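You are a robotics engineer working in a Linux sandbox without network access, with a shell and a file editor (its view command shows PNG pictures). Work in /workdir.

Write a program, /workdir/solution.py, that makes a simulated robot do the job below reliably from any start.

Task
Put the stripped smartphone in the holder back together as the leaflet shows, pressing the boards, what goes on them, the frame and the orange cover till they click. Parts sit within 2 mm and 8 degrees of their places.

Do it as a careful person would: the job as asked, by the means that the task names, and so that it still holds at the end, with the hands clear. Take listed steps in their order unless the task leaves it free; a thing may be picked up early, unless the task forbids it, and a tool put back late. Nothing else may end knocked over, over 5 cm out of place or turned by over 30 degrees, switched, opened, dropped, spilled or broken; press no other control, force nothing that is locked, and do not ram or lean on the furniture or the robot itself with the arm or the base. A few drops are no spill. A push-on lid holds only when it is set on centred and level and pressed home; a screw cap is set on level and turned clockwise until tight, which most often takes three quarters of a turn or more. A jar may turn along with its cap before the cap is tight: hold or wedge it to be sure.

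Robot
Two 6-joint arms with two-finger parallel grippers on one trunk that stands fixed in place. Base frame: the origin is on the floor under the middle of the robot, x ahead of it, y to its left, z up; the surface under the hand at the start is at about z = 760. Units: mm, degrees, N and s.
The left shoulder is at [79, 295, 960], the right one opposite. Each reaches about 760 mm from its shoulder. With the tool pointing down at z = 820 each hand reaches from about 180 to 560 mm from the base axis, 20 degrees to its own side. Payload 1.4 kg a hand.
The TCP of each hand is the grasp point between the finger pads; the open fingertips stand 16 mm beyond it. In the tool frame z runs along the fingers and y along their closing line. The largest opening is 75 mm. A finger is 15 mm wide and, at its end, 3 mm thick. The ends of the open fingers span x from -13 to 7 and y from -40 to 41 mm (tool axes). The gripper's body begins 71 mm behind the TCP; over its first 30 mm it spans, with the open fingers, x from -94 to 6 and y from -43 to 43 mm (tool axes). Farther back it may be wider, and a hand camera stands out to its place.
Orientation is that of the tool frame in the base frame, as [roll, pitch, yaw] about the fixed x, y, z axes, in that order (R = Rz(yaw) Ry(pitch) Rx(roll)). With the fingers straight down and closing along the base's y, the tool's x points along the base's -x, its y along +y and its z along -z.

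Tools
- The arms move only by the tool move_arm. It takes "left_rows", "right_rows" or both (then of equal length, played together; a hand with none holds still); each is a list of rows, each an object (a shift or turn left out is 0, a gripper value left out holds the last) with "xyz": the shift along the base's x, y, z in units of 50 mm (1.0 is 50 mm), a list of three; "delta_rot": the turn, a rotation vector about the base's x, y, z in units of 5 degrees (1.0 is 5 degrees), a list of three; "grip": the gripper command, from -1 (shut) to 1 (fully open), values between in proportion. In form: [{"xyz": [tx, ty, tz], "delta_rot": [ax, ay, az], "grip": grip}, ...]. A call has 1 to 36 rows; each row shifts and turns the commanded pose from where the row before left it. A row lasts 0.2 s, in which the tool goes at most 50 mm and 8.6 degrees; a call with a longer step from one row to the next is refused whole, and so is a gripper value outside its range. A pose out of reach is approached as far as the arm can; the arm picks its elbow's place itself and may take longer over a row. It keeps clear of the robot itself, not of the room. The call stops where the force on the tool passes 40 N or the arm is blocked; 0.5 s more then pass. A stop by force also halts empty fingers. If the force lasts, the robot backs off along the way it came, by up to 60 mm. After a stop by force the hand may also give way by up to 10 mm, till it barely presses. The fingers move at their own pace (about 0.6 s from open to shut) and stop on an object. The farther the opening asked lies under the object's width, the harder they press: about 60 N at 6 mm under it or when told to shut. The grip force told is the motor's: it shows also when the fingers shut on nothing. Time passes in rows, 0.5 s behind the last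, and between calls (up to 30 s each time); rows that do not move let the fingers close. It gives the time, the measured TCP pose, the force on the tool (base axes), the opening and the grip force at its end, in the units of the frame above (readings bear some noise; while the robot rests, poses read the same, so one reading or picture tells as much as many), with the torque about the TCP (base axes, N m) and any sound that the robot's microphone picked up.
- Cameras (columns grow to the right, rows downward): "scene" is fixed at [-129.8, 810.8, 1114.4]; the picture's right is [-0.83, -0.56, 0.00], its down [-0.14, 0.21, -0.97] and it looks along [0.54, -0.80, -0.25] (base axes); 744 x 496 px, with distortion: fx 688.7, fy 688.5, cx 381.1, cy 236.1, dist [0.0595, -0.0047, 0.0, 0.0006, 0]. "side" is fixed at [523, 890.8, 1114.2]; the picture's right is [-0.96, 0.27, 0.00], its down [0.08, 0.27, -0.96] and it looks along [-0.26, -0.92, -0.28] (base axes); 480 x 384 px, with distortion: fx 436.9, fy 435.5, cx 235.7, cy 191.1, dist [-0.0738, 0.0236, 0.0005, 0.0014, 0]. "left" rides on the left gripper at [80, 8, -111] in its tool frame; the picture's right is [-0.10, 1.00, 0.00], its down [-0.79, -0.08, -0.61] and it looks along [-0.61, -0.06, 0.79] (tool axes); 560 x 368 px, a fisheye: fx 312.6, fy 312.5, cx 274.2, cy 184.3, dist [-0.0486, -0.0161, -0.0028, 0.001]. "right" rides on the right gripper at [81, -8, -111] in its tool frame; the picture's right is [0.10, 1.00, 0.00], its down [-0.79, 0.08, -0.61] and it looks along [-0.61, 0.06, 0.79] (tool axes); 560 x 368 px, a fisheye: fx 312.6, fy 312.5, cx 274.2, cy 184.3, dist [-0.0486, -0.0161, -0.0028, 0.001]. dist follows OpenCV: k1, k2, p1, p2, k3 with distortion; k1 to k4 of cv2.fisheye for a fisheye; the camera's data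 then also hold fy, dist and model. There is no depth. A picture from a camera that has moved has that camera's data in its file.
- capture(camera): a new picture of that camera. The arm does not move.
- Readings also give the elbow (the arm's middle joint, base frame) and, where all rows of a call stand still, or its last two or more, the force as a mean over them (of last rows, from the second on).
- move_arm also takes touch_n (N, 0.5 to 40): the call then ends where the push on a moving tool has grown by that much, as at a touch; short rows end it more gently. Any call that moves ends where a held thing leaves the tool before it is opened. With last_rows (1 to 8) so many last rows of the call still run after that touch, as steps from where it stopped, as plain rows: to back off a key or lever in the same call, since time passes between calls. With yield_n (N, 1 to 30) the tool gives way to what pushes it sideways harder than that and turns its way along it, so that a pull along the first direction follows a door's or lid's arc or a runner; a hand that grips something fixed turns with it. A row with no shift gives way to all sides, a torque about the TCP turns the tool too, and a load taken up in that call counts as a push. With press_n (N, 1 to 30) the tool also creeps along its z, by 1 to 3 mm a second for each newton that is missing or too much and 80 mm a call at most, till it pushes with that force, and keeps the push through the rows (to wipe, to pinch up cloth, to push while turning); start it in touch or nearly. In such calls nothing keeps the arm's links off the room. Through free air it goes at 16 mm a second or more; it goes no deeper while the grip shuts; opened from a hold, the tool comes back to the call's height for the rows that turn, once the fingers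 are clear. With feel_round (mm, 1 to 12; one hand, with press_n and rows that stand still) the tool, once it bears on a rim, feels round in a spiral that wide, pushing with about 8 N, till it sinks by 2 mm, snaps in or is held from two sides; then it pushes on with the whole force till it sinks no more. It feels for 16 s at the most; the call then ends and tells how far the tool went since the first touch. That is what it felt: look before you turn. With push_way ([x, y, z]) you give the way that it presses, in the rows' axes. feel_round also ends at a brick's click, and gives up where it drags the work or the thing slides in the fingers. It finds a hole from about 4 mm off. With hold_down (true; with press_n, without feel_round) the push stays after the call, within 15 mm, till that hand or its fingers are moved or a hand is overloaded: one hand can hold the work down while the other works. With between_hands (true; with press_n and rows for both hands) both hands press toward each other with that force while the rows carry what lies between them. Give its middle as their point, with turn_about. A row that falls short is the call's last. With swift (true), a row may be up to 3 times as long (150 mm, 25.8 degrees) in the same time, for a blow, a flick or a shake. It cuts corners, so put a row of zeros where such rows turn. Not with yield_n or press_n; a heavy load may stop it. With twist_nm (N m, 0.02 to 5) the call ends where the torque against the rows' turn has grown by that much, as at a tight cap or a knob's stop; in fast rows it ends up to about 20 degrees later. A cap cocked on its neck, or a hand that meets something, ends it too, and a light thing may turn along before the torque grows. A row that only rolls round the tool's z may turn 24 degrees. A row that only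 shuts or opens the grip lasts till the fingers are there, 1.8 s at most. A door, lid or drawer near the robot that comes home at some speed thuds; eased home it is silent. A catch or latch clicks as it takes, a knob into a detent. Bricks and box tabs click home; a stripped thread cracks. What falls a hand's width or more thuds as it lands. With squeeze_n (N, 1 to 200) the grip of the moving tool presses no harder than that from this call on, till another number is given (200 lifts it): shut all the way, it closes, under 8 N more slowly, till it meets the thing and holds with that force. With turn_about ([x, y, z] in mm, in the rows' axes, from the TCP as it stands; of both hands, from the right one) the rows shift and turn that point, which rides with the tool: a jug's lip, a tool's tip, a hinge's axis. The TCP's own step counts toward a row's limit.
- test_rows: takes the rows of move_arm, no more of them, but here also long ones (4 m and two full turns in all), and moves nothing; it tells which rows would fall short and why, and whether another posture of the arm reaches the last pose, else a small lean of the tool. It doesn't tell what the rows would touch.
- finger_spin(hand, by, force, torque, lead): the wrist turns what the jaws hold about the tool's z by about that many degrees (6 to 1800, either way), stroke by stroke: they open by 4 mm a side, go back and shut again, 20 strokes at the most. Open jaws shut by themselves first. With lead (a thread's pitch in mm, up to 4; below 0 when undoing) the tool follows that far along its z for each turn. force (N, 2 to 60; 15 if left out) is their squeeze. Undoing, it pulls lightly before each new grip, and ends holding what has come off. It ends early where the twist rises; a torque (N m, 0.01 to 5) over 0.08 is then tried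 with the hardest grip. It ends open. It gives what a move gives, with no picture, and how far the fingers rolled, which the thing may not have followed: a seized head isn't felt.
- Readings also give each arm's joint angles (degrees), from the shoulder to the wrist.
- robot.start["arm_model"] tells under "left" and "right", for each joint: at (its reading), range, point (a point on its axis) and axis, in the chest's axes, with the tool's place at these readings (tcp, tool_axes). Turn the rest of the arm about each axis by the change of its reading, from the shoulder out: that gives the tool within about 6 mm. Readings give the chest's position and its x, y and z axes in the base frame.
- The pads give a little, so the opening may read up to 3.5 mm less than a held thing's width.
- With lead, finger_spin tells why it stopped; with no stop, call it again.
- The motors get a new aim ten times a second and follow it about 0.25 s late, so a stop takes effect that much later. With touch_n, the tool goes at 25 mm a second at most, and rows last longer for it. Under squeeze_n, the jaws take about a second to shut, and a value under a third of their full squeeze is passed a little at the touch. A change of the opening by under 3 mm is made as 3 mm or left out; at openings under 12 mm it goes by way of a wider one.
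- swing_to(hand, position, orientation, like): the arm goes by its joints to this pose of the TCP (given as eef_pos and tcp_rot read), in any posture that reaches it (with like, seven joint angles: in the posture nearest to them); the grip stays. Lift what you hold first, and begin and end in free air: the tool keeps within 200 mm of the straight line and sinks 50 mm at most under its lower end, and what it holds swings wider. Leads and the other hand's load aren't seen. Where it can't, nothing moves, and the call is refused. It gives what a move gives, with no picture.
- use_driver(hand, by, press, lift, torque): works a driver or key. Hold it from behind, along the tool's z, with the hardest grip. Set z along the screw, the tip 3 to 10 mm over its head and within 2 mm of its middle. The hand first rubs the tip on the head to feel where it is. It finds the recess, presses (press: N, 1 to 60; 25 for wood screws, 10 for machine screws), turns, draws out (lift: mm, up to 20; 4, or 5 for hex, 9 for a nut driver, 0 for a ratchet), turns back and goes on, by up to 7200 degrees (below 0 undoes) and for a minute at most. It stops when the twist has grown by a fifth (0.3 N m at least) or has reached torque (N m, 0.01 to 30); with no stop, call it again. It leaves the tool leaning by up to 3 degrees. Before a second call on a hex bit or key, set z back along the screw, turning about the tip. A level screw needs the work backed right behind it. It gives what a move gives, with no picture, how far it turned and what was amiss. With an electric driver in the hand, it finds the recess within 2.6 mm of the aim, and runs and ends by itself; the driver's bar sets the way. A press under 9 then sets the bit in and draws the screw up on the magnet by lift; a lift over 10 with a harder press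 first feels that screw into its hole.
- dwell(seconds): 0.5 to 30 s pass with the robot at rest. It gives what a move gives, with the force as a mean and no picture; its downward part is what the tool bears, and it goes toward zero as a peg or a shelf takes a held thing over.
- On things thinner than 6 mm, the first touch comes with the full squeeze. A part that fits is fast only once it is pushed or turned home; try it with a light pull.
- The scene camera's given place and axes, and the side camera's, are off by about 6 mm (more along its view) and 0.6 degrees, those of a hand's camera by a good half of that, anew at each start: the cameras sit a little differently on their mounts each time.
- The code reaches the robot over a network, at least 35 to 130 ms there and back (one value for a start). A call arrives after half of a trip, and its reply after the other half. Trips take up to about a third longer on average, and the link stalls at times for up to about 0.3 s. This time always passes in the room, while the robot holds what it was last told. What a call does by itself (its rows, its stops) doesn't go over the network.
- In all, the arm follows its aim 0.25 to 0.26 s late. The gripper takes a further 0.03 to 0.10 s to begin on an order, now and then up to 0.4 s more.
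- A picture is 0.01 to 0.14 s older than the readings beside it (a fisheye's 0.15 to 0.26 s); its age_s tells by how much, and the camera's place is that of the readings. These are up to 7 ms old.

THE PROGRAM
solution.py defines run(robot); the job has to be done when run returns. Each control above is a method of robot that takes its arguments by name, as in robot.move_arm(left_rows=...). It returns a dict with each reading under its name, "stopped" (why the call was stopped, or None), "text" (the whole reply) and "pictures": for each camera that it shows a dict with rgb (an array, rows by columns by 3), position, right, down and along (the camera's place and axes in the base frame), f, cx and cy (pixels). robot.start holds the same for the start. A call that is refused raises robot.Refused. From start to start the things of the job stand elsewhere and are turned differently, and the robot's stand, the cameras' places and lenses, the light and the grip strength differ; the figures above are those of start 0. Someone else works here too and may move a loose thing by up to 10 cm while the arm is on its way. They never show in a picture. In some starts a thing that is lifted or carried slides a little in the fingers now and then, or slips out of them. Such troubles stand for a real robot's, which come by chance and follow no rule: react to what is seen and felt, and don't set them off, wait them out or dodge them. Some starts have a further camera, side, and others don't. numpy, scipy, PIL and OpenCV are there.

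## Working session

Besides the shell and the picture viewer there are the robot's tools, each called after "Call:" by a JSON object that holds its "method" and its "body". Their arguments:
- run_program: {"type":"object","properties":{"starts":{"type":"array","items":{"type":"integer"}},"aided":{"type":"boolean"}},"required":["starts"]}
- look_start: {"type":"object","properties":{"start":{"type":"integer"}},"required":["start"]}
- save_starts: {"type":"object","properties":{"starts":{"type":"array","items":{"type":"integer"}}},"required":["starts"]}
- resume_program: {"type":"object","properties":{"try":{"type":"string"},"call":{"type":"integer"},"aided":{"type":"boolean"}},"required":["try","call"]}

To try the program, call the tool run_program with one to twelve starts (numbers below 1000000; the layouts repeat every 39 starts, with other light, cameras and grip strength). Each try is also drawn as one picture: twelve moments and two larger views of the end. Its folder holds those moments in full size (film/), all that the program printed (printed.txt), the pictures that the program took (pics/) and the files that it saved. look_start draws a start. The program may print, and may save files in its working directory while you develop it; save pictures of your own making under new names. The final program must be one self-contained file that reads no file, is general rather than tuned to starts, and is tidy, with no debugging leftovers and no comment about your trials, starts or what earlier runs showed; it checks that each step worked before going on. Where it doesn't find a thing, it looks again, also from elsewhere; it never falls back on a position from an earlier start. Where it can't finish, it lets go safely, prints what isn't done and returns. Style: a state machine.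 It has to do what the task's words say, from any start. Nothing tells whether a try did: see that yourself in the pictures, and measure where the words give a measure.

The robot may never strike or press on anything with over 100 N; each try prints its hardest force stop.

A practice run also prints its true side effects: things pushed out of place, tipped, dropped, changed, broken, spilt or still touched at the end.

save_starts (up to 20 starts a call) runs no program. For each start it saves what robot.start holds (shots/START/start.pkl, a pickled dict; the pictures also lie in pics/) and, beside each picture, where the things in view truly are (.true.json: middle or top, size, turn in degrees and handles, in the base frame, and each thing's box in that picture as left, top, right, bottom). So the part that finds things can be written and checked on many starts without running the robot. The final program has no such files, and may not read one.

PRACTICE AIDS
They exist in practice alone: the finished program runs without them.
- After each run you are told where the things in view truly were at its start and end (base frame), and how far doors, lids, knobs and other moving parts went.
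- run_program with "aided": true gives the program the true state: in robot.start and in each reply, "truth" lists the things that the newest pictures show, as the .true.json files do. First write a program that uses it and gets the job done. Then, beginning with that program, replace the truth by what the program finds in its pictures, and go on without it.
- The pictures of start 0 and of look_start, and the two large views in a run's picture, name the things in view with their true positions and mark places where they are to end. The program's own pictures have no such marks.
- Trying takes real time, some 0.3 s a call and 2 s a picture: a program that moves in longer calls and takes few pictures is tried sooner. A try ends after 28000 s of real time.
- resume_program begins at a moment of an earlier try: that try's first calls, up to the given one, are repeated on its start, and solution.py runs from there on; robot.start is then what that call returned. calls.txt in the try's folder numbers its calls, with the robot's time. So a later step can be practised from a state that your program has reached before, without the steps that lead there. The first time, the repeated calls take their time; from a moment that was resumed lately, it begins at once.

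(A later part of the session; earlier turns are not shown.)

```bash
cd /workdir/dev; cat src/50_grasp* src/60_plan*
```

```text
# ---------------------------------------------------------------- grasps

def finger_points(opening):
    """Points over the lower ends of both fingers."""
    zs, backs, thicks = np.array(FINGER_SECTIONS)[::-1].T
    rows = []
    for z in TIP_Z - np.array([0, 1.5, 3, 5, 7.5, 10, 14, 18, 23, 29, 36]):
        back, thick = np.interp(z, zs, backs), np.interp(z, zs, thicks)
        rows += itertools.product(np.linspace(back, TIP_HALF, 7), opening / 2 + np.linspace(0, thick, 3), [z])
    return np.vstack([rows, np.array(rows) * [1, -1, 1]])


def tip_corners(opening):
    return np.array(list(itertools.product((-TIP_HALF, TIP_HALF), np.outer((-1, 1), opening / 2 + np.array([0, TIP_THICK])).flat,
                                           [TIP_Z])))


def gap_to(points, obstacles):
    """The least distance of points from blocks, given as (pose, [low corners, high corners]) pairs."""
    gap = math.inf
    for placed, blocks in obstacles:
        local = apply(inverse(placed), points)[:, None]
        beyond = np.maximum(blocks[:, 0] - local, local - blocks[:, 1])
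        gap = min(gap, (np.linalg.norm(np.maximum(beyond, 0), axis=2) + np.minimum(beyond.max(2), 0)).min())
    return gap


@dataclass
class Grasp:
    grip: Grip
    hand: np.ndarray        # in the part's frame
    cost: float
    bearing: float
    lean: float
    laying: tuple = None    # the hand's leans as it lets go of the part, and once the part has settled


def make_grasps(part, grip, bearing, lean, floors):
    """Ways to lay the pads on a grip's faces: the fullest one, and some to either side of it.

    The floors are pairs of an upward direction in the part's frame and the height over the part's
    lowest point that the fingertips have to keep in it.
    """
    attitude, along = hand_pose((0, 0, 0), bearing, lean), np.eye(3)[1 - grip.axis]
    half = np.array([grip.length / 2, np.ptp(grip.z) / 2])
    middle = np.array([*grip.middle, np.mean(grip.z)])
    basis = np.array([along, UP])
    slides = np.unique(np.round(np.r_[np.arange(-9, 9.1, 1.0), np.linspace(-0.7, 0.7, 5) * half[0]]))
    places = np.array(list(itertools.product(slides, np.arange(-7.5, 7.6, 0.25))))
    origins = middle + places @ basis - TIP_Z * attitude[:3, 2]
    corners = apply(attitude, tip_corners(grip.width))
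    kept = np.all([origins @ up + (corners @ up).min() >= (part.corners @ up).min() + height for up, height in floors], 0)
    origins = origins[kept]
    counts = np.array([math.ceil(2 * half[0]), 7])
    face = (np.indices(counts).reshape(2, -1).T + 0.5) / counts * 2 * half - half
    x, _, z = np.moveaxis((middle + face @ basis - origins[:, None]) @ attitude[:3, :3], 2, 0)
    inside = np.clip(np.minimum.reduce([TIP_Z - z, TIP_HALF - x, 0.75 * (x + TIP_HALF) + 0.66 * (TIP_Z - z)]) / 0.8 + 0.5, 0, 1)
    areas = inside.mean(1) * 4 * half.prod()
    off = np.abs(inside @ face[:, 0]) / (inside.sum(1) + 1e-6)
    merits = np.sqrt(np.minimum(areas, 45)) - 3 * off / max(half[0], 6) + 0.02 * origins[:, 2]
    merits[areas < 2.3] = -math.inf
    grasps, sideways = [], origins @ unit(np.cross(floors[0][0], np.eye(3)[grip.axis]))
    while len(grasps) < 5 + 2 * (len(floors) > 1) and np.isfinite(merits).any():
        best = merits.argmax()
        grasps.append(Grasp(grip, shift(*origins[best]) @ attitude, grip.cost - merits[best], bearing, lean))
        merits[np.abs(sideways - sideways[best]) < max(1.9, 0.3 * half[0])] = -math.inf
    return [grasp for grasp in grasps if grasp.cost < grasps[0].cost + 2.5]


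BEARINGS = ((90, -90), (0, 180))      # of a hand that closes along a part's x, or along its y
LEAN_LIMITS = (-33, 40)


@functools.cache
def upright_grasps(part):
    """The grasps with which a part can be set on its seat."""
    return [grasp for grip in part.grips for bearing in BEARINGS[grip.axis] for lean in (-30, -15, 0, 10, 20, 30, 38)
            for grasp in make_grasps(part, grip, bearing, lean, [(UP, grip.floor)])]


def quarter_turns(placed):
    """How many quarter turns a part is from upright."""
    return round(math.acos(np.clip(placed[2, 2], -1, 1)) / (90 * DEG))


@functools.cache
def moving_grasps(part, up, on_phone):
    """Grasps for laying a part down elsewhere, on the same face or a quarter turn nearer to upright."""
    grasps = []
    for grip in part.grips:
        floor = 1.0 if part.small and not on_phone else grip.floor
        for bearing in BEARINGS[grip.axis] if abs(up[grip.axis]) < 0.5 else ():
            x, _, z = apply(turn("z", -bearing), up)
            lies = math.atan2(-x, z) / DEG
            face = 90 * round(lies / 90)
            ends = {face, 0} if abs(face) < 180 else {face, face - 90, face + 90}
            for end, lean in itertools.product(ends, (LEAN_LIMITS[0], -15, 0, 15, 30, LEAN_LIMITS[1])):
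                settled = lies + lean - end
                laid = float(np.clip(settled, *LEAN_LIMITS))
                if abs(settled - laid) < 22:
                    later_up = (turn("z", bearing) @ turn("y", laid - lies - lean))[:3, 2]
                    found = make_grasps(part, grip, bearing, lies + lean, [(np.array(up), floor), (later_up, floor)])
                    extra = abs(settled - laid) / 8 + (abs(lean) + abs(laid)) / 50
                    grasps += [replace(g, cost=g.cost + extra, laying=(laid, settled)) for g in found]
    return sorted(grasps, key=lambda grasp: grasp.cost)


# ---------------------------------------------------------------- what lies where

def block(x0, x1, y0, y1, z0, z1):
    return np.array([[x0, y0, z0], [x1, y1, z1]], float)


GROUND = np.array([block(*MAT, -20, 0), block(TABLE_EDGE, 600, -900, 900, -40, TABLE_Z)])
HOLDER_BLOCKS = np.array([block(-HOLDER[0], HOLDER[0], -HOLDER[1], HOLDER[1], 0, HOLDER[2]), KNOB_CORNERS[[0, -1]],
                          block(-29.5, 29.5, -70, 70, 0, FLOOR_Z), *[block(*jaw, 0, JAW_Z) for jaw in JAWS]])


class Bench:
    """What is known of the parts' places."""

    def __init__(self):
        self.parts = make_parts()
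        self.poses = {}
        self.stands = {}        # where parts were found on their stands
        self.headings = Counter()
        self.seated = []
        self.holder = np.eye(4)

    def seat(self, part):
        return (self.seat(part.on) if part.on else self.holder) @ part.seat

    def note(self, part, placed):
        if part.on_stand:       # it is laid out the way round in which it goes in, which may not show
            last = self.headings[part]
            placed = min((placed @ symmetry for symmetry in part.turns()), key=lambda p: abs(heading(turn("z", -last) @ p)))
            self.headings[part] = heading(placed)
        if on_stand(part, placed):
            self.stands[part] = placed
        self.poses[part] = placed

    def obstacles(self, without, near):
        """The things about a place that the fingers may meet."""
        things = [(np.eye(4), GROUND), (self.holder, HOLDER_BLOCKS)]
        things += [(placed, part.stand[None]) for part, placed in self.stands.items()]
        things += [(placed, part.blocks) for part, placed in self.poses.items() if part is not without]
        reach = 75 + without.radius / 2
        return things[:2] + [(placed, blocks) for placed, blocks in things[2:]
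                             if np.linalg.norm(placed[:2, 3] - near[:2]) < np.abs(blocks[..., :2]).max() + reach]


# ---------------------------------------------------------------- planning

CORNERS = np.array([(1, 1), (1, -1), (-1, 1), (-1, -1)], float)
HOVER = 22.0


def entry(part, way, raised=0):
    """A part's pose over its seat, tipped so that one corner dips in a little way off its own corner of the seat.

    Its far side may be raised by some degrees, which lets the hand lean out to a seat that is far off.
    """
    if part.guide is Guide.POCKET:
        tilt = np.clip(1.1 / (2 * part.half - part.shortfall), np.minimum(2.6 * DEG, 1.6 / part.half), 8 * DEG)
    else:
        tilt = np.array([4.0, 0.9]) * DEG * (part.guide is Guide.LID)
    tilt[0] = raised * DEG or tilt[0]
    corner = way * part.half
    tipped = pose(from_vector(np.array([-way[1] * tilt[1], way[0] * tilt[0], 0])))
    return shift(*(corner - way * part.shortfall)) @ tipped @ shift(*-corner)


def sits_well(part, off):
    """Whether a part that is off its seat by this twist lies in its pocket."""
    limits = [1.3, 1.3, 0.9, *[min(7, 90 / part.radius) * DEG] * 2, (6 if part.symmetry <= 4 else 180) * DEG]
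    return bool(np.all(np.abs(off) < limits))


def strain(q):
    """How badly a posture suits fine work."""
    if q is None or q[2] < 16 * DEG:
        return math.inf
    return (max(0, 60 - q[2] / DEG) / 16) ** 2 + (max(0, abs(q[4] / DEG - 90) - 60) / 8) ** 2


@dataclass
class Hold:
    """An arm's way to hold a part."""
    arm: Arm
    grasp: Grasp
    cost: float
    ways: list = None       # the corners by which it can then go into its seat, best first
    raised: float = 0.0     # the far side of the part as it goes in
    turned: np.ndarray = None       # the pose of the part as it is to be picked
    opening: float = 0.0
    laid: np.ndarray = None     # the part's pose where it is let go, if it is not to go to its seat
    settled: np.ndarray = None      # and after that

    @property
    def kind(self):
        return self.arm.name, self.grasp.grip.axis, self.grasp.bearing, round(self.grasp.lean / 10)


class Planner:
    """Chooses how to get one part to its seat, if need be by way of other places on the mat."""

    def __init__(self, bench, arms, part):
        self.bench, self.arms, self.part = bench, arms, part
        self.failures = Counter()
        self.holds = self.seat_holds(0) or sorted(self.seat_holds(7) + self.seat_holds(10), key=lambda hold: hold.cost)

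    def seat_holds(self, raised):
        """The holds with which the part can be put into its seat, best first."""
        part, goal, holds = self.part, self.bench.seat(self.part), []
        things = [] if part.long else self.bench.obstacles(part, goal[:3, 3])[2:]      # long ones lie over the rest
        loose = [(self.bench.seat(other), other.blocks) for other in self.bench.seated if other.small and not other.clicks]
        for grasp, arm in itertools.product(upright_grasps(part), self.arms):
            width = grasp.grip.width
            hand = goal @ (entry(part, CORNERS[-1], raised) if raised else np.eye(4)) @ grasp.hand
            q = arm.reach(hand, width + 4)
            if strain(q) == math.inf or arm.reach(shift(z=part.rim + 10) @ hand, width + 4, q) is None:
                continue
            room = gap_to(apply(hand, finger_points(width + 3)), things)
            ways = []
            for way in CORNERS[2:] if raised else CORNERS:
                tipped = shift(z=0.8) @ goal @ entry(part, way, raised)
                cost = strain(arm.reach(shift(z=part.rim + 3) @ tipped @ grasp.hand, width, q))
                if cost < math.inf:
                    gap = min(gap_to(apply(tipped @ grasp.hand, finger_points(width)), things),
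                              gap_to(apply(tipped, part.skirt), things) + 0.7)
                    ways.append((cost + 2 * max(0, 1.5 - gap), len(ways), way))
            ways = sorted(ways)[:2] + [w for w in sorted(ways)[2:] if w[0] < min(ways)[0] + 2]
            if ways and room > -1:
                cost = grasp.cost + abs(grasp.lean) / 25 + strain(q) / 2 + np.mean([w[0] for w in ways[:2]])
                cost += 2 * max(0, 1 - room) + 2 * (len(ways) < 2) + raised / 3
                cost += 1.5 * max(0, 3 - gap_to(apply(hand, finger_points(width + 3)), loose)) * (not part.long)
                holds.append(Hold(arm, grasp, cost, [w[2] for w in ways], raised))
        return sorted(holds, key=lambda hold: hold.cost)

    def widest(self, grasp):
        """How much wider than the part the fingers can open at its seat before they meet a neighbour."""
        hand, spares = self.bench.seat(self.part) @ grasp.hand, (9, 7, 5, 3.5, 2.5)
        things = [] if self.part.long else self.bench.obstacles(self.part, hand[:3, 3])[2:]
        gaps = [gap_to(apply(hand, finger_points(grasp.grip.width + spare)), things) for spare in spares]
        return next(spare for spare, gap in zip(spares, gaps) if gap > min(1.5, gaps[-1] - 0.1))

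    def blame(self, hold):
        """Makes a hold that has failed, and those like it, dearer."""
        self.failures[hold.kind] += 1
        self.holds = sorted((replace(h, cost=h.cost + 1.5 * (h.kind == hold.kind)) for h in self.holds), key=lambda h: h.cost)

    def pick_cost(self, hold, placed, things=None):
        """What it costs to take the part as it lies with a hold, and how wide to open for it."""
        hand, width = placed @ hold.grasp.hand, hold.grasp.grip.width
        q = hold.arm.reach(hand, width + 10)
        if strain(q) == math.inf or hold.arm.reach(shift(z=HOVER) @ hand, width + 10, q) is None:
            return math.inf, 0
        things, best = things or self.bench.obstacles(self.part, placed[:3, 3]), (math.inf, 0)
        for spare in (10, 7, 4):
            opening = min(width + spare, FULL_OPENING)
            gap = gap_to(apply(hand, finger_points(opening)), things)
            cost = strain(q) + (10 - spare) / 4 + 1.5 * max(0, 1.4 - gap) + 8 * (gap < 0.2)
            best = min(best, (cost if gap > -0.5 else math.inf, opening))
            if gap > 1.4:
                break
        top = apply(placed, self.part.middle) + 2 * UP
        sight = top + np.outer(np.arange(4, 40, 4), unit(apply(hand, hold.arm.mount[:3, 3]) - top))
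        hidden = self.part.small and best[0] < math.inf and gap_to(sight, things) < 1.5
        return best[0] + 3 * hidden, best[1]

    def picks(self, holds, placed, margin=0.0):
        """Those of these sorted holds that take the part as it lies, best first, down to a margin behind the best."""
        things, picks, least = self.bench.obstacles(self.part, placed[:3, 3]), [], math.inf
        for hold in holds:
            if hold.cost > least + margin:
                break
            for symmetry in [np.eye(4)] if self.part.on_stand or hold.grasp.laying else self.part.turns():
                cost, opening = self.pick_cost(hold, placed @ symmetry, things)
                if cost < math.inf:
                    picks.append(replace(hold, cost=hold.cost + cost, turned=placed @ symmetry, opening=opening))
                    least = min(least, picks[-1].cost)
        return sorted(picks, key=lambda pick: pick.cost)

    def moves(self, placed):
        """Holds for laying the part down elsewhere, each with the quarter turns that it leaves to do."""
        moves, up = [], tuple(np.round(placed[2, :3], 2))
        for grasp, arm in itertools.product(moving_grasps(self.part, up, over_holder(placed[:3, 3])), self.arms):
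            hold = Hold(arm, grasp, grasp.cost)
            left = quarter_turns(hand_pose((0, 0, 0), 0, grasp.laying[1]) @ inverse(grasp.hand))
            moves.append((replace(hold, cost=hold.cost + 1.5 * self.failures[hold.kind]), left))
        return sorted(moves, key=lambda move: move[0].cost)

    def prospect(self, placed):
        """What it costs to go on from a pose."""
        turns = quarter_turns(placed)
        holds = [hold for hold, left in self.moves(placed) if left < turns] if turns else self.holds[:16]
        picks = self.picks(holds, placed)
        return 20 * turns + (picks[0].cost if picks else 16)

    def free_places(self):
        """Handy places on the mat with room for the part: for either arm, and for both."""
        part, places = self.part, []
        grid = np.array(list(itertools.product(range(-170, 60, 20), range(-300, 301, 20), [3])), float)
        room = np.array([min(over_mat(at) + 6, gap_to(at[None], self.bench.obstacles(part, at)[1:])) for at in grid])
        cramped = np.where(room < min(part.half) + 12, math.inf, np.maximum(0, part.radius + 22 - room) * (4 if part.small else 2))
        spans = [np.abs(np.linalg.norm((grid - arm.shoulder)[:, :2], axis=1) - 380) for arm in self.arms]
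        for costs in (np.max(spans, axis=0), *spans):
            costs = costs + cramped + 0.1 * np.abs(grid[:, 1])
            for _ in range(2):
                for place in places:
                    costs[np.linalg.norm(grid - place, axis=1) < 45] = math.inf
                if costs.min() < math.inf:
                    places.append(grid[costs.argmin()])
        return places

    def lay_down(self, picks):
        """The best of these holds and places for laying the part down, or None."""
        part, best, prospects = self.part, None, {}
        for index, place in enumerate(self.free_places()):
            things = self.bench.obstacles(part, place)
            for pick, bearing in itertools.product(picks, range(0, 360, 30)):
                laid, settled = (resting(part, hand_pose((0, 0, 0), bearing, lean) @ inverse(pick.grasp.hand), place, 0.0)
                                 for lean in pick.grasp.laying or [pick.grasp.lean] * 2)
                key = index, tuple(np.round(settled[:3, :3], 1).flat)
                if best and pick.cost + prospects.get(key, -8) > best.cost:
                    continue
                outline = apply(settled, part.skirt[::3])
                if over_mat(outline).min() < 2 or gap_to(outline, things[1:]) < 5:
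                    continue
                cost, opening = self.pick_cost(pick, laid, things)
                if cost < math.inf:
                    if key not in prospects:
                        prospects[key] = self.prospect(settled)
                    cost += pick.cost + prospects[key]
                    if not best or cost < best.cost:
                        best = replace(pick, cost=cost, laid=laid, settled=settled)
        return best

    def next_move(self, aside=False):
        """How to pick the part where it lies, and where to take it; None if there is no way."""
        placed = self.bench.poses[self.part]
        level = placed[2, 2] > math.cos((7 if self.part.small else 10) * DEG)
        direct = self.picks(self.holds, placed)[:1] if level and not aside else []
        if direct and direct[0].cost < self.holds[0].cost + 3.5:
            return direct[0]
        moves, picks = self.moves(placed), []
        for turns in range(3):
            found = self.picks([hold for hold, left in moves if left == turns], placed, 4)
            picks += list({pick.kind: pick for pick in found[::-1]}.values())[::-1][:6]
        staged = self.lay_down(picks)
        if direct and (not staged or direct[0].cost < staged.cost + 7):
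            return direct[0]
        return staged

    def press_pose(self, placed):
        """The arm, and the pose of its hand, for pressing the part with the fingertips."""
        part, options = self.part, []
        things = [] if part.shell else self.bench.obstacles(part, placed[:3, 3])[2:]
        top = max(s.z[1] for s in part.shapes if s.solid and s.covers(np.array([part.press_at + [0, part.press_opening / 2]]), 1)[0])
        for arm, bearing, lean in itertools.product(self.arms, (0, 180) if part.press_opening else range(0, 360, 30),
                                                    (-15, 0, 10, 20, 30, 38)):
            point = TIP + [np.sign(lean) * TIP_HALF, 0, 0]
            hand = placed @ hand_pose((*part.press_at, top), bearing, lean) @ shift(*-point)
            q = arm.reach(shift(z=8) @ hand, part.press_opening)
            if strain(q) < math.inf:
                gap = gap_to(apply(hand, finger_points(part.press_opening)), things)
                cost = strain(q) + abs(lean) / 25 + 2 * max(0, 1.5 - gap) + np.ptp(q - arm.q) / 4
                options.append((cost, len(options), arm, hand, point))
        if not options:
            raise Trouble("no hand reaches the part to press it")
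        return min(options)[2:]


def viewpoints(arms, point, height):
    """Postures from which a hand's camera sees a point well, each with its cost and the way to the camera."""
    found = []
    for arm, swing, lean in itertools.product(arms, (0, -35, 35, -70, 70, -100, 100), (-20, 0, 15, 30, 40)):
        out = point - arm.shoulder
        hand = hand_pose(point, math.atan2(out[1], out[0]) / DEG + swing, lean) @ shift(-10, 0, -48)
        hand = shift(z=max(0, height + 14 - apply(hand, tip_corners(FULL_OPENING))[:, 2].min())) @ hand
        q = arm.reach(hand)
        eye = apply(hand, arm.mount[:3, 3])
        if strain(q) < math.inf and arm.from_stand(np.linspace(point, eye, 12)) > 0:
            sight = unit(eye - point)
            over_edge = max(0, over_mat(point + sight) - over_mat(point)) * (over_mat(point) < 0)
            found.append((strain(q) / 8 + np.abs(q - arm.q).max() / 2 + 4 * max(0, 0.7 - sight[2]) + 7 * over_edge, arm, q, sight))
    return found
```

```bash
cd /workdir/dev; sed -n 286,336p src/70_job.py; cat src/10_geometry.py src/20_shapes.py
```

```text
        return State.PLAN

    def plan(self):
        """Chooses the next move of the part or, if it is hemmed in, of a neighbour."""
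        part, bench = self.part, self.bench
        placed = bench.poses[part]
        if part in self.doubtful:
            return State.EXAMINE
        self.hold = self.planner.next_move(aside=part is not self.due)
        if self.hold:
            log("  hold", self.hold.kind, round(self.hold.cost, 1), self.hold.grasp.grip.middle, self.hold.settled is not None and tw(self.hold.settled))  # dev
            return State.PICK
        gaps = {other: gap_to(apply(placed, part.skirt), [(there, other.blocks)]) + 5 * self.setbacks[other]
                for other, there in bench.poses.items() if other is not part and other not in bench.seated}
        if part is self.due and min(gaps.values(), default=math.inf) < 20:
            self.setbacks[part] += 1
            self.part = min(gaps, key=gaps.get)
            return self.setback(State.PLAN)
        return self.setback(State.EXAMINE if part is self.due else State.NEXT)

    # -- states: moving things

    def pick(self):
        part, hold = self.part, self.hold
        arm, grasp, placed = self.use(hold.arm), hold.grasp, hold.turned
        arm.travel(arm.joints_for(shift(z=HOVER) @ placed @ grasp.hand), hold.opening)
        (examined, sureness), self.examined = self.examined, (None, 0.0)
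        seen = self.spot([self.look()], placed, 8)
        if seen is None and examined is not part:
            return self.setback(State.CHECK if over_holder(placed[:3, 3]) and self.setbacks[part] % 2 else State.EXAMINE)
        placed = placed if seen is None else seen
        self.bench.poses[part] = placed
        if self.planner.pick_cost(hold, placed)[0] == math.inf:
            return self.setback(State.PLAN)
        top = apply(placed, part.corners)[:, 2].max()
        rise = top + 2.5 - apply(placed @ grasp.hand, tip_corners(hold.opening))[:, 2].min()
        arm.servo(shift(z=rise) @ placed @ grasp.hand, (1.5, 1.5, 2), 1.5)
        placed = self.refine(placed)
        for attempt in range(4):
            arm.servo(shift(z=0.15 * attempt) @ placed @ grasp.hand, (1.2, 1.2, 0.45), 1.2)
            placed = self.bench.poses[part] = self.refine(placed)
            log("  at grasp", arm.count, tw(inverse(placed @ grasp.hand) @ arm.hand), arm.q / DEG)  # dev
            if not self.shut_on(placed):
                self.planner.blame(hold)
                if examined is part and sureness < 0.15:
                    self.shunned.append((part, self.bench.poses.pop(part)[:2, 3]))
                    arm.lift(HOVER)
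                    return self.setback(State.NEXT)
                return self.setback(State.RECOVER)
            standing_out = apply(inverse(self.held), tip_corners(grasp.grip.width))[:, 2].min()
            log("  shut", arm.opening - grasp.grip.width, "out", standing_out, grasp.grip.floor)  # dev
import contextlib
import copy
import enum
import functools
import itertools
import math
from collections import Counter
from dataclasses import dataclass, replace

import cv2
import numpy as np
from scipy.ndimage import gaussian_filter
from scipy.spatial.transform import Rotation

cv2.setNumThreads(1)
DEG = math.pi / 180


# ---------------------------------------------------------------- geometry

def pose(rotation=None, place=(0, 0, 0)):
    m = np.eye(4)
    if rotation is not None:
        m[:3, :3] = rotation
    m[:3, 3] = place
    return m


def shift(x=0.0, y=0.0, z=0.0):
    return pose(None, (x, y, z))


def inverse(m):
    return pose(m[:3, :3].T, -m[:3, :3].T @ m[:3, 3])


def apply(m, points):
    return np.asarray(points, float) @ m[:3, :3].T + m[:3, 3]


def spin(axis, angle):
    """Rotation matrix about a unit axis (radians)."""
    x, y, z = axis
    c, s = math.cos(angle), math.sin(angle)
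    t = 1 - c
    return np.array([[t * x * x + c, t * x * y - s * z, t * x * z + s * y],
                     [t * x * y + s * z, t * y * y + c, t * y * z - s * x],
                     [t * x * z - s * y, t * y * z + s * x, t * z * z + c]])


def turn(axis, degrees):
    """Pose that turns about the x, y or z axis."""
    return pose(spin(np.eye(3)["xyz".index(axis)], degrees * DEG))


def from_vector(vector):
    angle = math.sqrt(vector @ vector)
    return spin(vector / angle, angle) if angle > 1e-12 else np.eye(3)


def to_vector(rotation):
    return cv2.Rodrigues(np.ascontiguousarray(rotation))[0].ravel() if np.trace(rotation) < 2.99 else \
        0.5 * np.array([rotation[2, 1] - rotation[1, 2], rotation[0, 2] - rotation[2, 0],
                        rotation[1, 0] - rotation[0, 1]]) * (1 + (3 - np.trace(rotation)) / 6)


def from_twist(twist):
    return pose(from_vector(twist[3:]), twist[:3])


def to_twist(m):
    return np.concatenate([m[:3, 3], to_vector(m[:3, :3])])


def miss_between(a, b):
    """The shift and turn that lead from one pose to another, in the outer frame's axes."""
    return np.concatenate([b[:3, 3] - a[:3, 3], to_vector(b[:3, :3] @ a[:3, :3].T)])


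def apart(a, b):
    """Distance (mm) and angle (degrees) between two poses."""
    twist = to_twist(inverse(a) @ b)
    return np.linalg.norm(twist[:3]), np.linalg.norm(twist[3:]) / DEG


def heading(m):
    return math.atan2(m[1, 0], m[0, 0]) / DEG


def unit(vector):
    vector = np.asarray(vector, float)
    return vector / (np.linalg.norm(vector, axis=-1, keepdims=True) + 1e-12)


def certainty(mm, degrees):
    """Information matrix of a pose that is known to within these spreads."""
    spread = np.concatenate([np.broadcast_to(mm, 3), np.broadcast_to(degrees, 3) * DEG])
    return np.diag(spread ** -2.0)


FINGERS_DOWN = pose(np.diag([-1.0, 1.0, -1.0]))


def hand_pose(place, bearing=0.0, lean=0.0):
    """The hand with its fingers closing level, leaning its tips out towards a bearing."""
    return shift(*place) @ turn("z", bearing) @ turn("y", -lean) @ FINGERS_DOWN


# ---------------------------------------------------------------- edge models
# An edge model has a row for each sample point: place, direction, the way into the face that it
# bounds, the colour step expected on entering that face (zero: any), and the normals of the two
# faces that meet there.

UP = np.array([0.0, 0.0, 1.0])
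ANY = (0, 0, 0)
BLUE, YELLOW, DARK, WOOD = np.array([[45, 130, 160], [200, 160, 40], [65, 65, 68], [150, 115, 50.0]])


def edge(a, b, inward, step=ANY, faces=(UP, UP), gap=2.0, trim=1.0):
    a, b = np.array(a, float), np.array(b, float)
    length = np.linalg.norm(b - a)
    trim = min(trim, length / 3)
    along = np.linspace(trim, length - trim, max(2, round((length - 2 * trim) / gap) + 1))
    rest = np.concatenate([unit(b - a), inward, unit(step), *faces])
    return np.hstack([a + along[:, None] * unit(b - a), np.tile(rest, (len(along), 1))])


def outline(x0, x1, y0, y1, z, step=ANY, gap=2.0, trim=1.0):
    """The four edges of a level rectangle."""
    more = dict(step=step, gap=gap, trim=trim)
    return np.vstack([edge((x0, y0, z), (x0, y1, z), (1, 0, 0), **more),
                      edge((x1, y0, z), (x1, y1, z), (-1, 0, 0), **more),
                      edge((x0, y0, z), (x1, y0, z), (0, 1, 0), **more),
                      edge((x0, y1, z), (x1, y1, z), (0, -1, 0), **more)])


def moved(edges, m):
    vectors = edges.reshape(-1, 6, 3).copy()
    vectors[:, [0, 1, 2, 4, 5]] = vectors[:, [0, 1, 2, 4, 5]] @ m[:3, :3].T
    vectors[:, 0] += m[:3, 3]
    return vectors.reshape(-1, 18)


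# ---------------------------------------------------------------- the bench
# The mat frame has its origin on the mat under the holder's middle, x away from the robot,
# y along the phone towards its camera end and z up.

TABLE_Z, TABLE_EDGE, STAND_Z = -6.0, -220.0, 6.8
MAT = (-190.2, 79.9, -330.8, 330.8)
JAWS = [(30.9, 35.95, -21.25, 21.25), (-35.95, -30.9, -21.25, 21.25),
        (-16.3, 16.3, 71.5, 76.53), (-16.3, 16.3, -76.53, -71.5)]
JAW_Z = 19.3
HOLDER = (39.92, 88.0, 15.58)
FLOOR_Z = 19.5
TRAVEL_Z = 68.0
MAT_HEIGHT = 760 - TABLE_Z       # over the floor, roughly
STAND_FRONT, STAND_TOP, PILLAR = 167.0, 855.0, 85.0     # the robot's stand and the radius of a shoulder on it
LEAFLET_FOOT, LEAFLET_NORMAL, LEAFLET_SPAN = np.array([83.0, 0, -3]), np.array([-0.866, 0, 0.5]), (-170, 260)
HOLDER_CORNERS = np.array([[x * sx, y * sy, z] for sx, sy in itertools.product((-1, 1), (-1, -0.3, 0.3, 1))
                           for x, y, z in ((41, 89, 0), (41, 89, 16), (36, 77, 22))])
KNOB_CORNERS = np.array(list(itertools.product((-10, 10), (-112, -88), (0, 19))), float)
BENCH_AREA, WOOD_AREA = ((shift(z=TABLE_Z), (x, 200, -450, 450)) for x in (TABLE_EDGE, -30))
MAT_AREA, HOLDER_AREA = (np.eye(4), MAT), (shift(z=FLOOR_Z), (-34, 34, -76, 76))
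LEAFLET_AREAS = [(shift(LEAFLET_FOOT[0]) @ turn("y", -tilt), (-2, 400, LEAFLET_SPAN[0] - 4, LEAFLET_SPAN[1] + 4)) for tilt in (0, 60)]


def bench_edges():
    x, y, z = HOLDER
    x0, x1, y0, y1 = MAT
    rows = [outline(*jaw, JAW_Z, YELLOW - DARK, gap=1.5) for jaw in JAWS]
    for inward, a, b in (((-1, 0, 0), (x, -y, z), (x, y, z)), ((0, 1, 0), (-x, -y, z), (x, -y, z)),
                         ((0, -1, 0), (-x, y, z), (x, y, z))):
        rows.append(edge(a, b, inward, DARK - BLUE, (np.array(inward),) * 2, gap=3.0, trim=3.0))
    for inward, a, b, beyond in (((-1, 0, 0), (x1, y0, 0), (x1, y1, 0), WOOD),
                                 ((1, 0, 0), (x0, y0, 0), (x0, y1, 0), DARK),
                                 ((0, 1, 0), (x0, y0, 0), (x1, y0, 0), DARK),
                                 ((0, -1, 0), (x0, y1, 0), (x1, y1, 0), DARK)):
        rows.append(edge(a, b, inward, BLUE - beyond, gap=7.0, trim=15.0))
    return np.vstack(rows)


BENCH_EDGES = bench_edges()

# ---------------------------------------------------------------- the hand
# In the tool frame the straight side of the fingers faces the camera (+x), and they flare out
# on the other side.

TIP_Z, TIP_HALF, TIP_THICK = 15.9, 6.0, 2.7
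TIP = np.array([0, 0, TIP_Z])
FULL_OPENING = 75.0
WRIST, WRIST_LINK = np.array([-44, 0, -166.3]), 74.0      # where the last two axes meet, and how far behind the one before lies
HAND_HULL = np.array([[x, y, z] for x, z, half in ((6, -58, 55), (-94, -60, 55), (-98, -130, 45), (-90, -200, 50),
                                                   (0, -200, 50), (102, -110, 24), (82, -92, 24))
                      for y in (-half, half)])
FINGER_SECTIONS = [(TIP_Z, -TIP_HALF, TIP_THICK), (1, -18, 5.2), (-12.3, -30, 7.5), (-28, -48, 14), (-45, -70, 21),
                   (-60, -90, 23)]      # z, the flared side's x, thickness


def finger_corners(opening, side):
    return np.array([[x, side * (opening / 2 + y), z] for z, back, thick in FINGER_SECTIONS
                     for x in (TIP_HALF, back) for y in (0, thick)])


def finger_edges(opening):
    rows = []
    for side in (-1, 1):
        inner_tip, outer_tip, knee, root, back_tip, flare = (np.array([
            [5.7, 0, 14.75], [6.06, 2.69, 15.44], [6.18, 7.51, -12.28], [6.26, 21.08, -45], [-6.18, -0.1, 13.95],
            [-30.9, 0.78, -14]]) + [0, opening / 2, 0]) * [1, side, 1]
        front, inner = np.eye(3)[0], np.array([0, -side, 0])
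        for a, b, inward, face in ((outer_tip, knee, inner, front), (knee, root, inner, front),
                                   (inner_tip, outer_tip, -UP, front), (inner_tip, back_tip, -UP, inner),
                                   (back_tip, flare, front, inner)):
            rows.append(edge(a, b, inward, (-0.4, -1, -1), (face, face), gap=1.6, trim=1.5))
    return np.vstack(rows)
```

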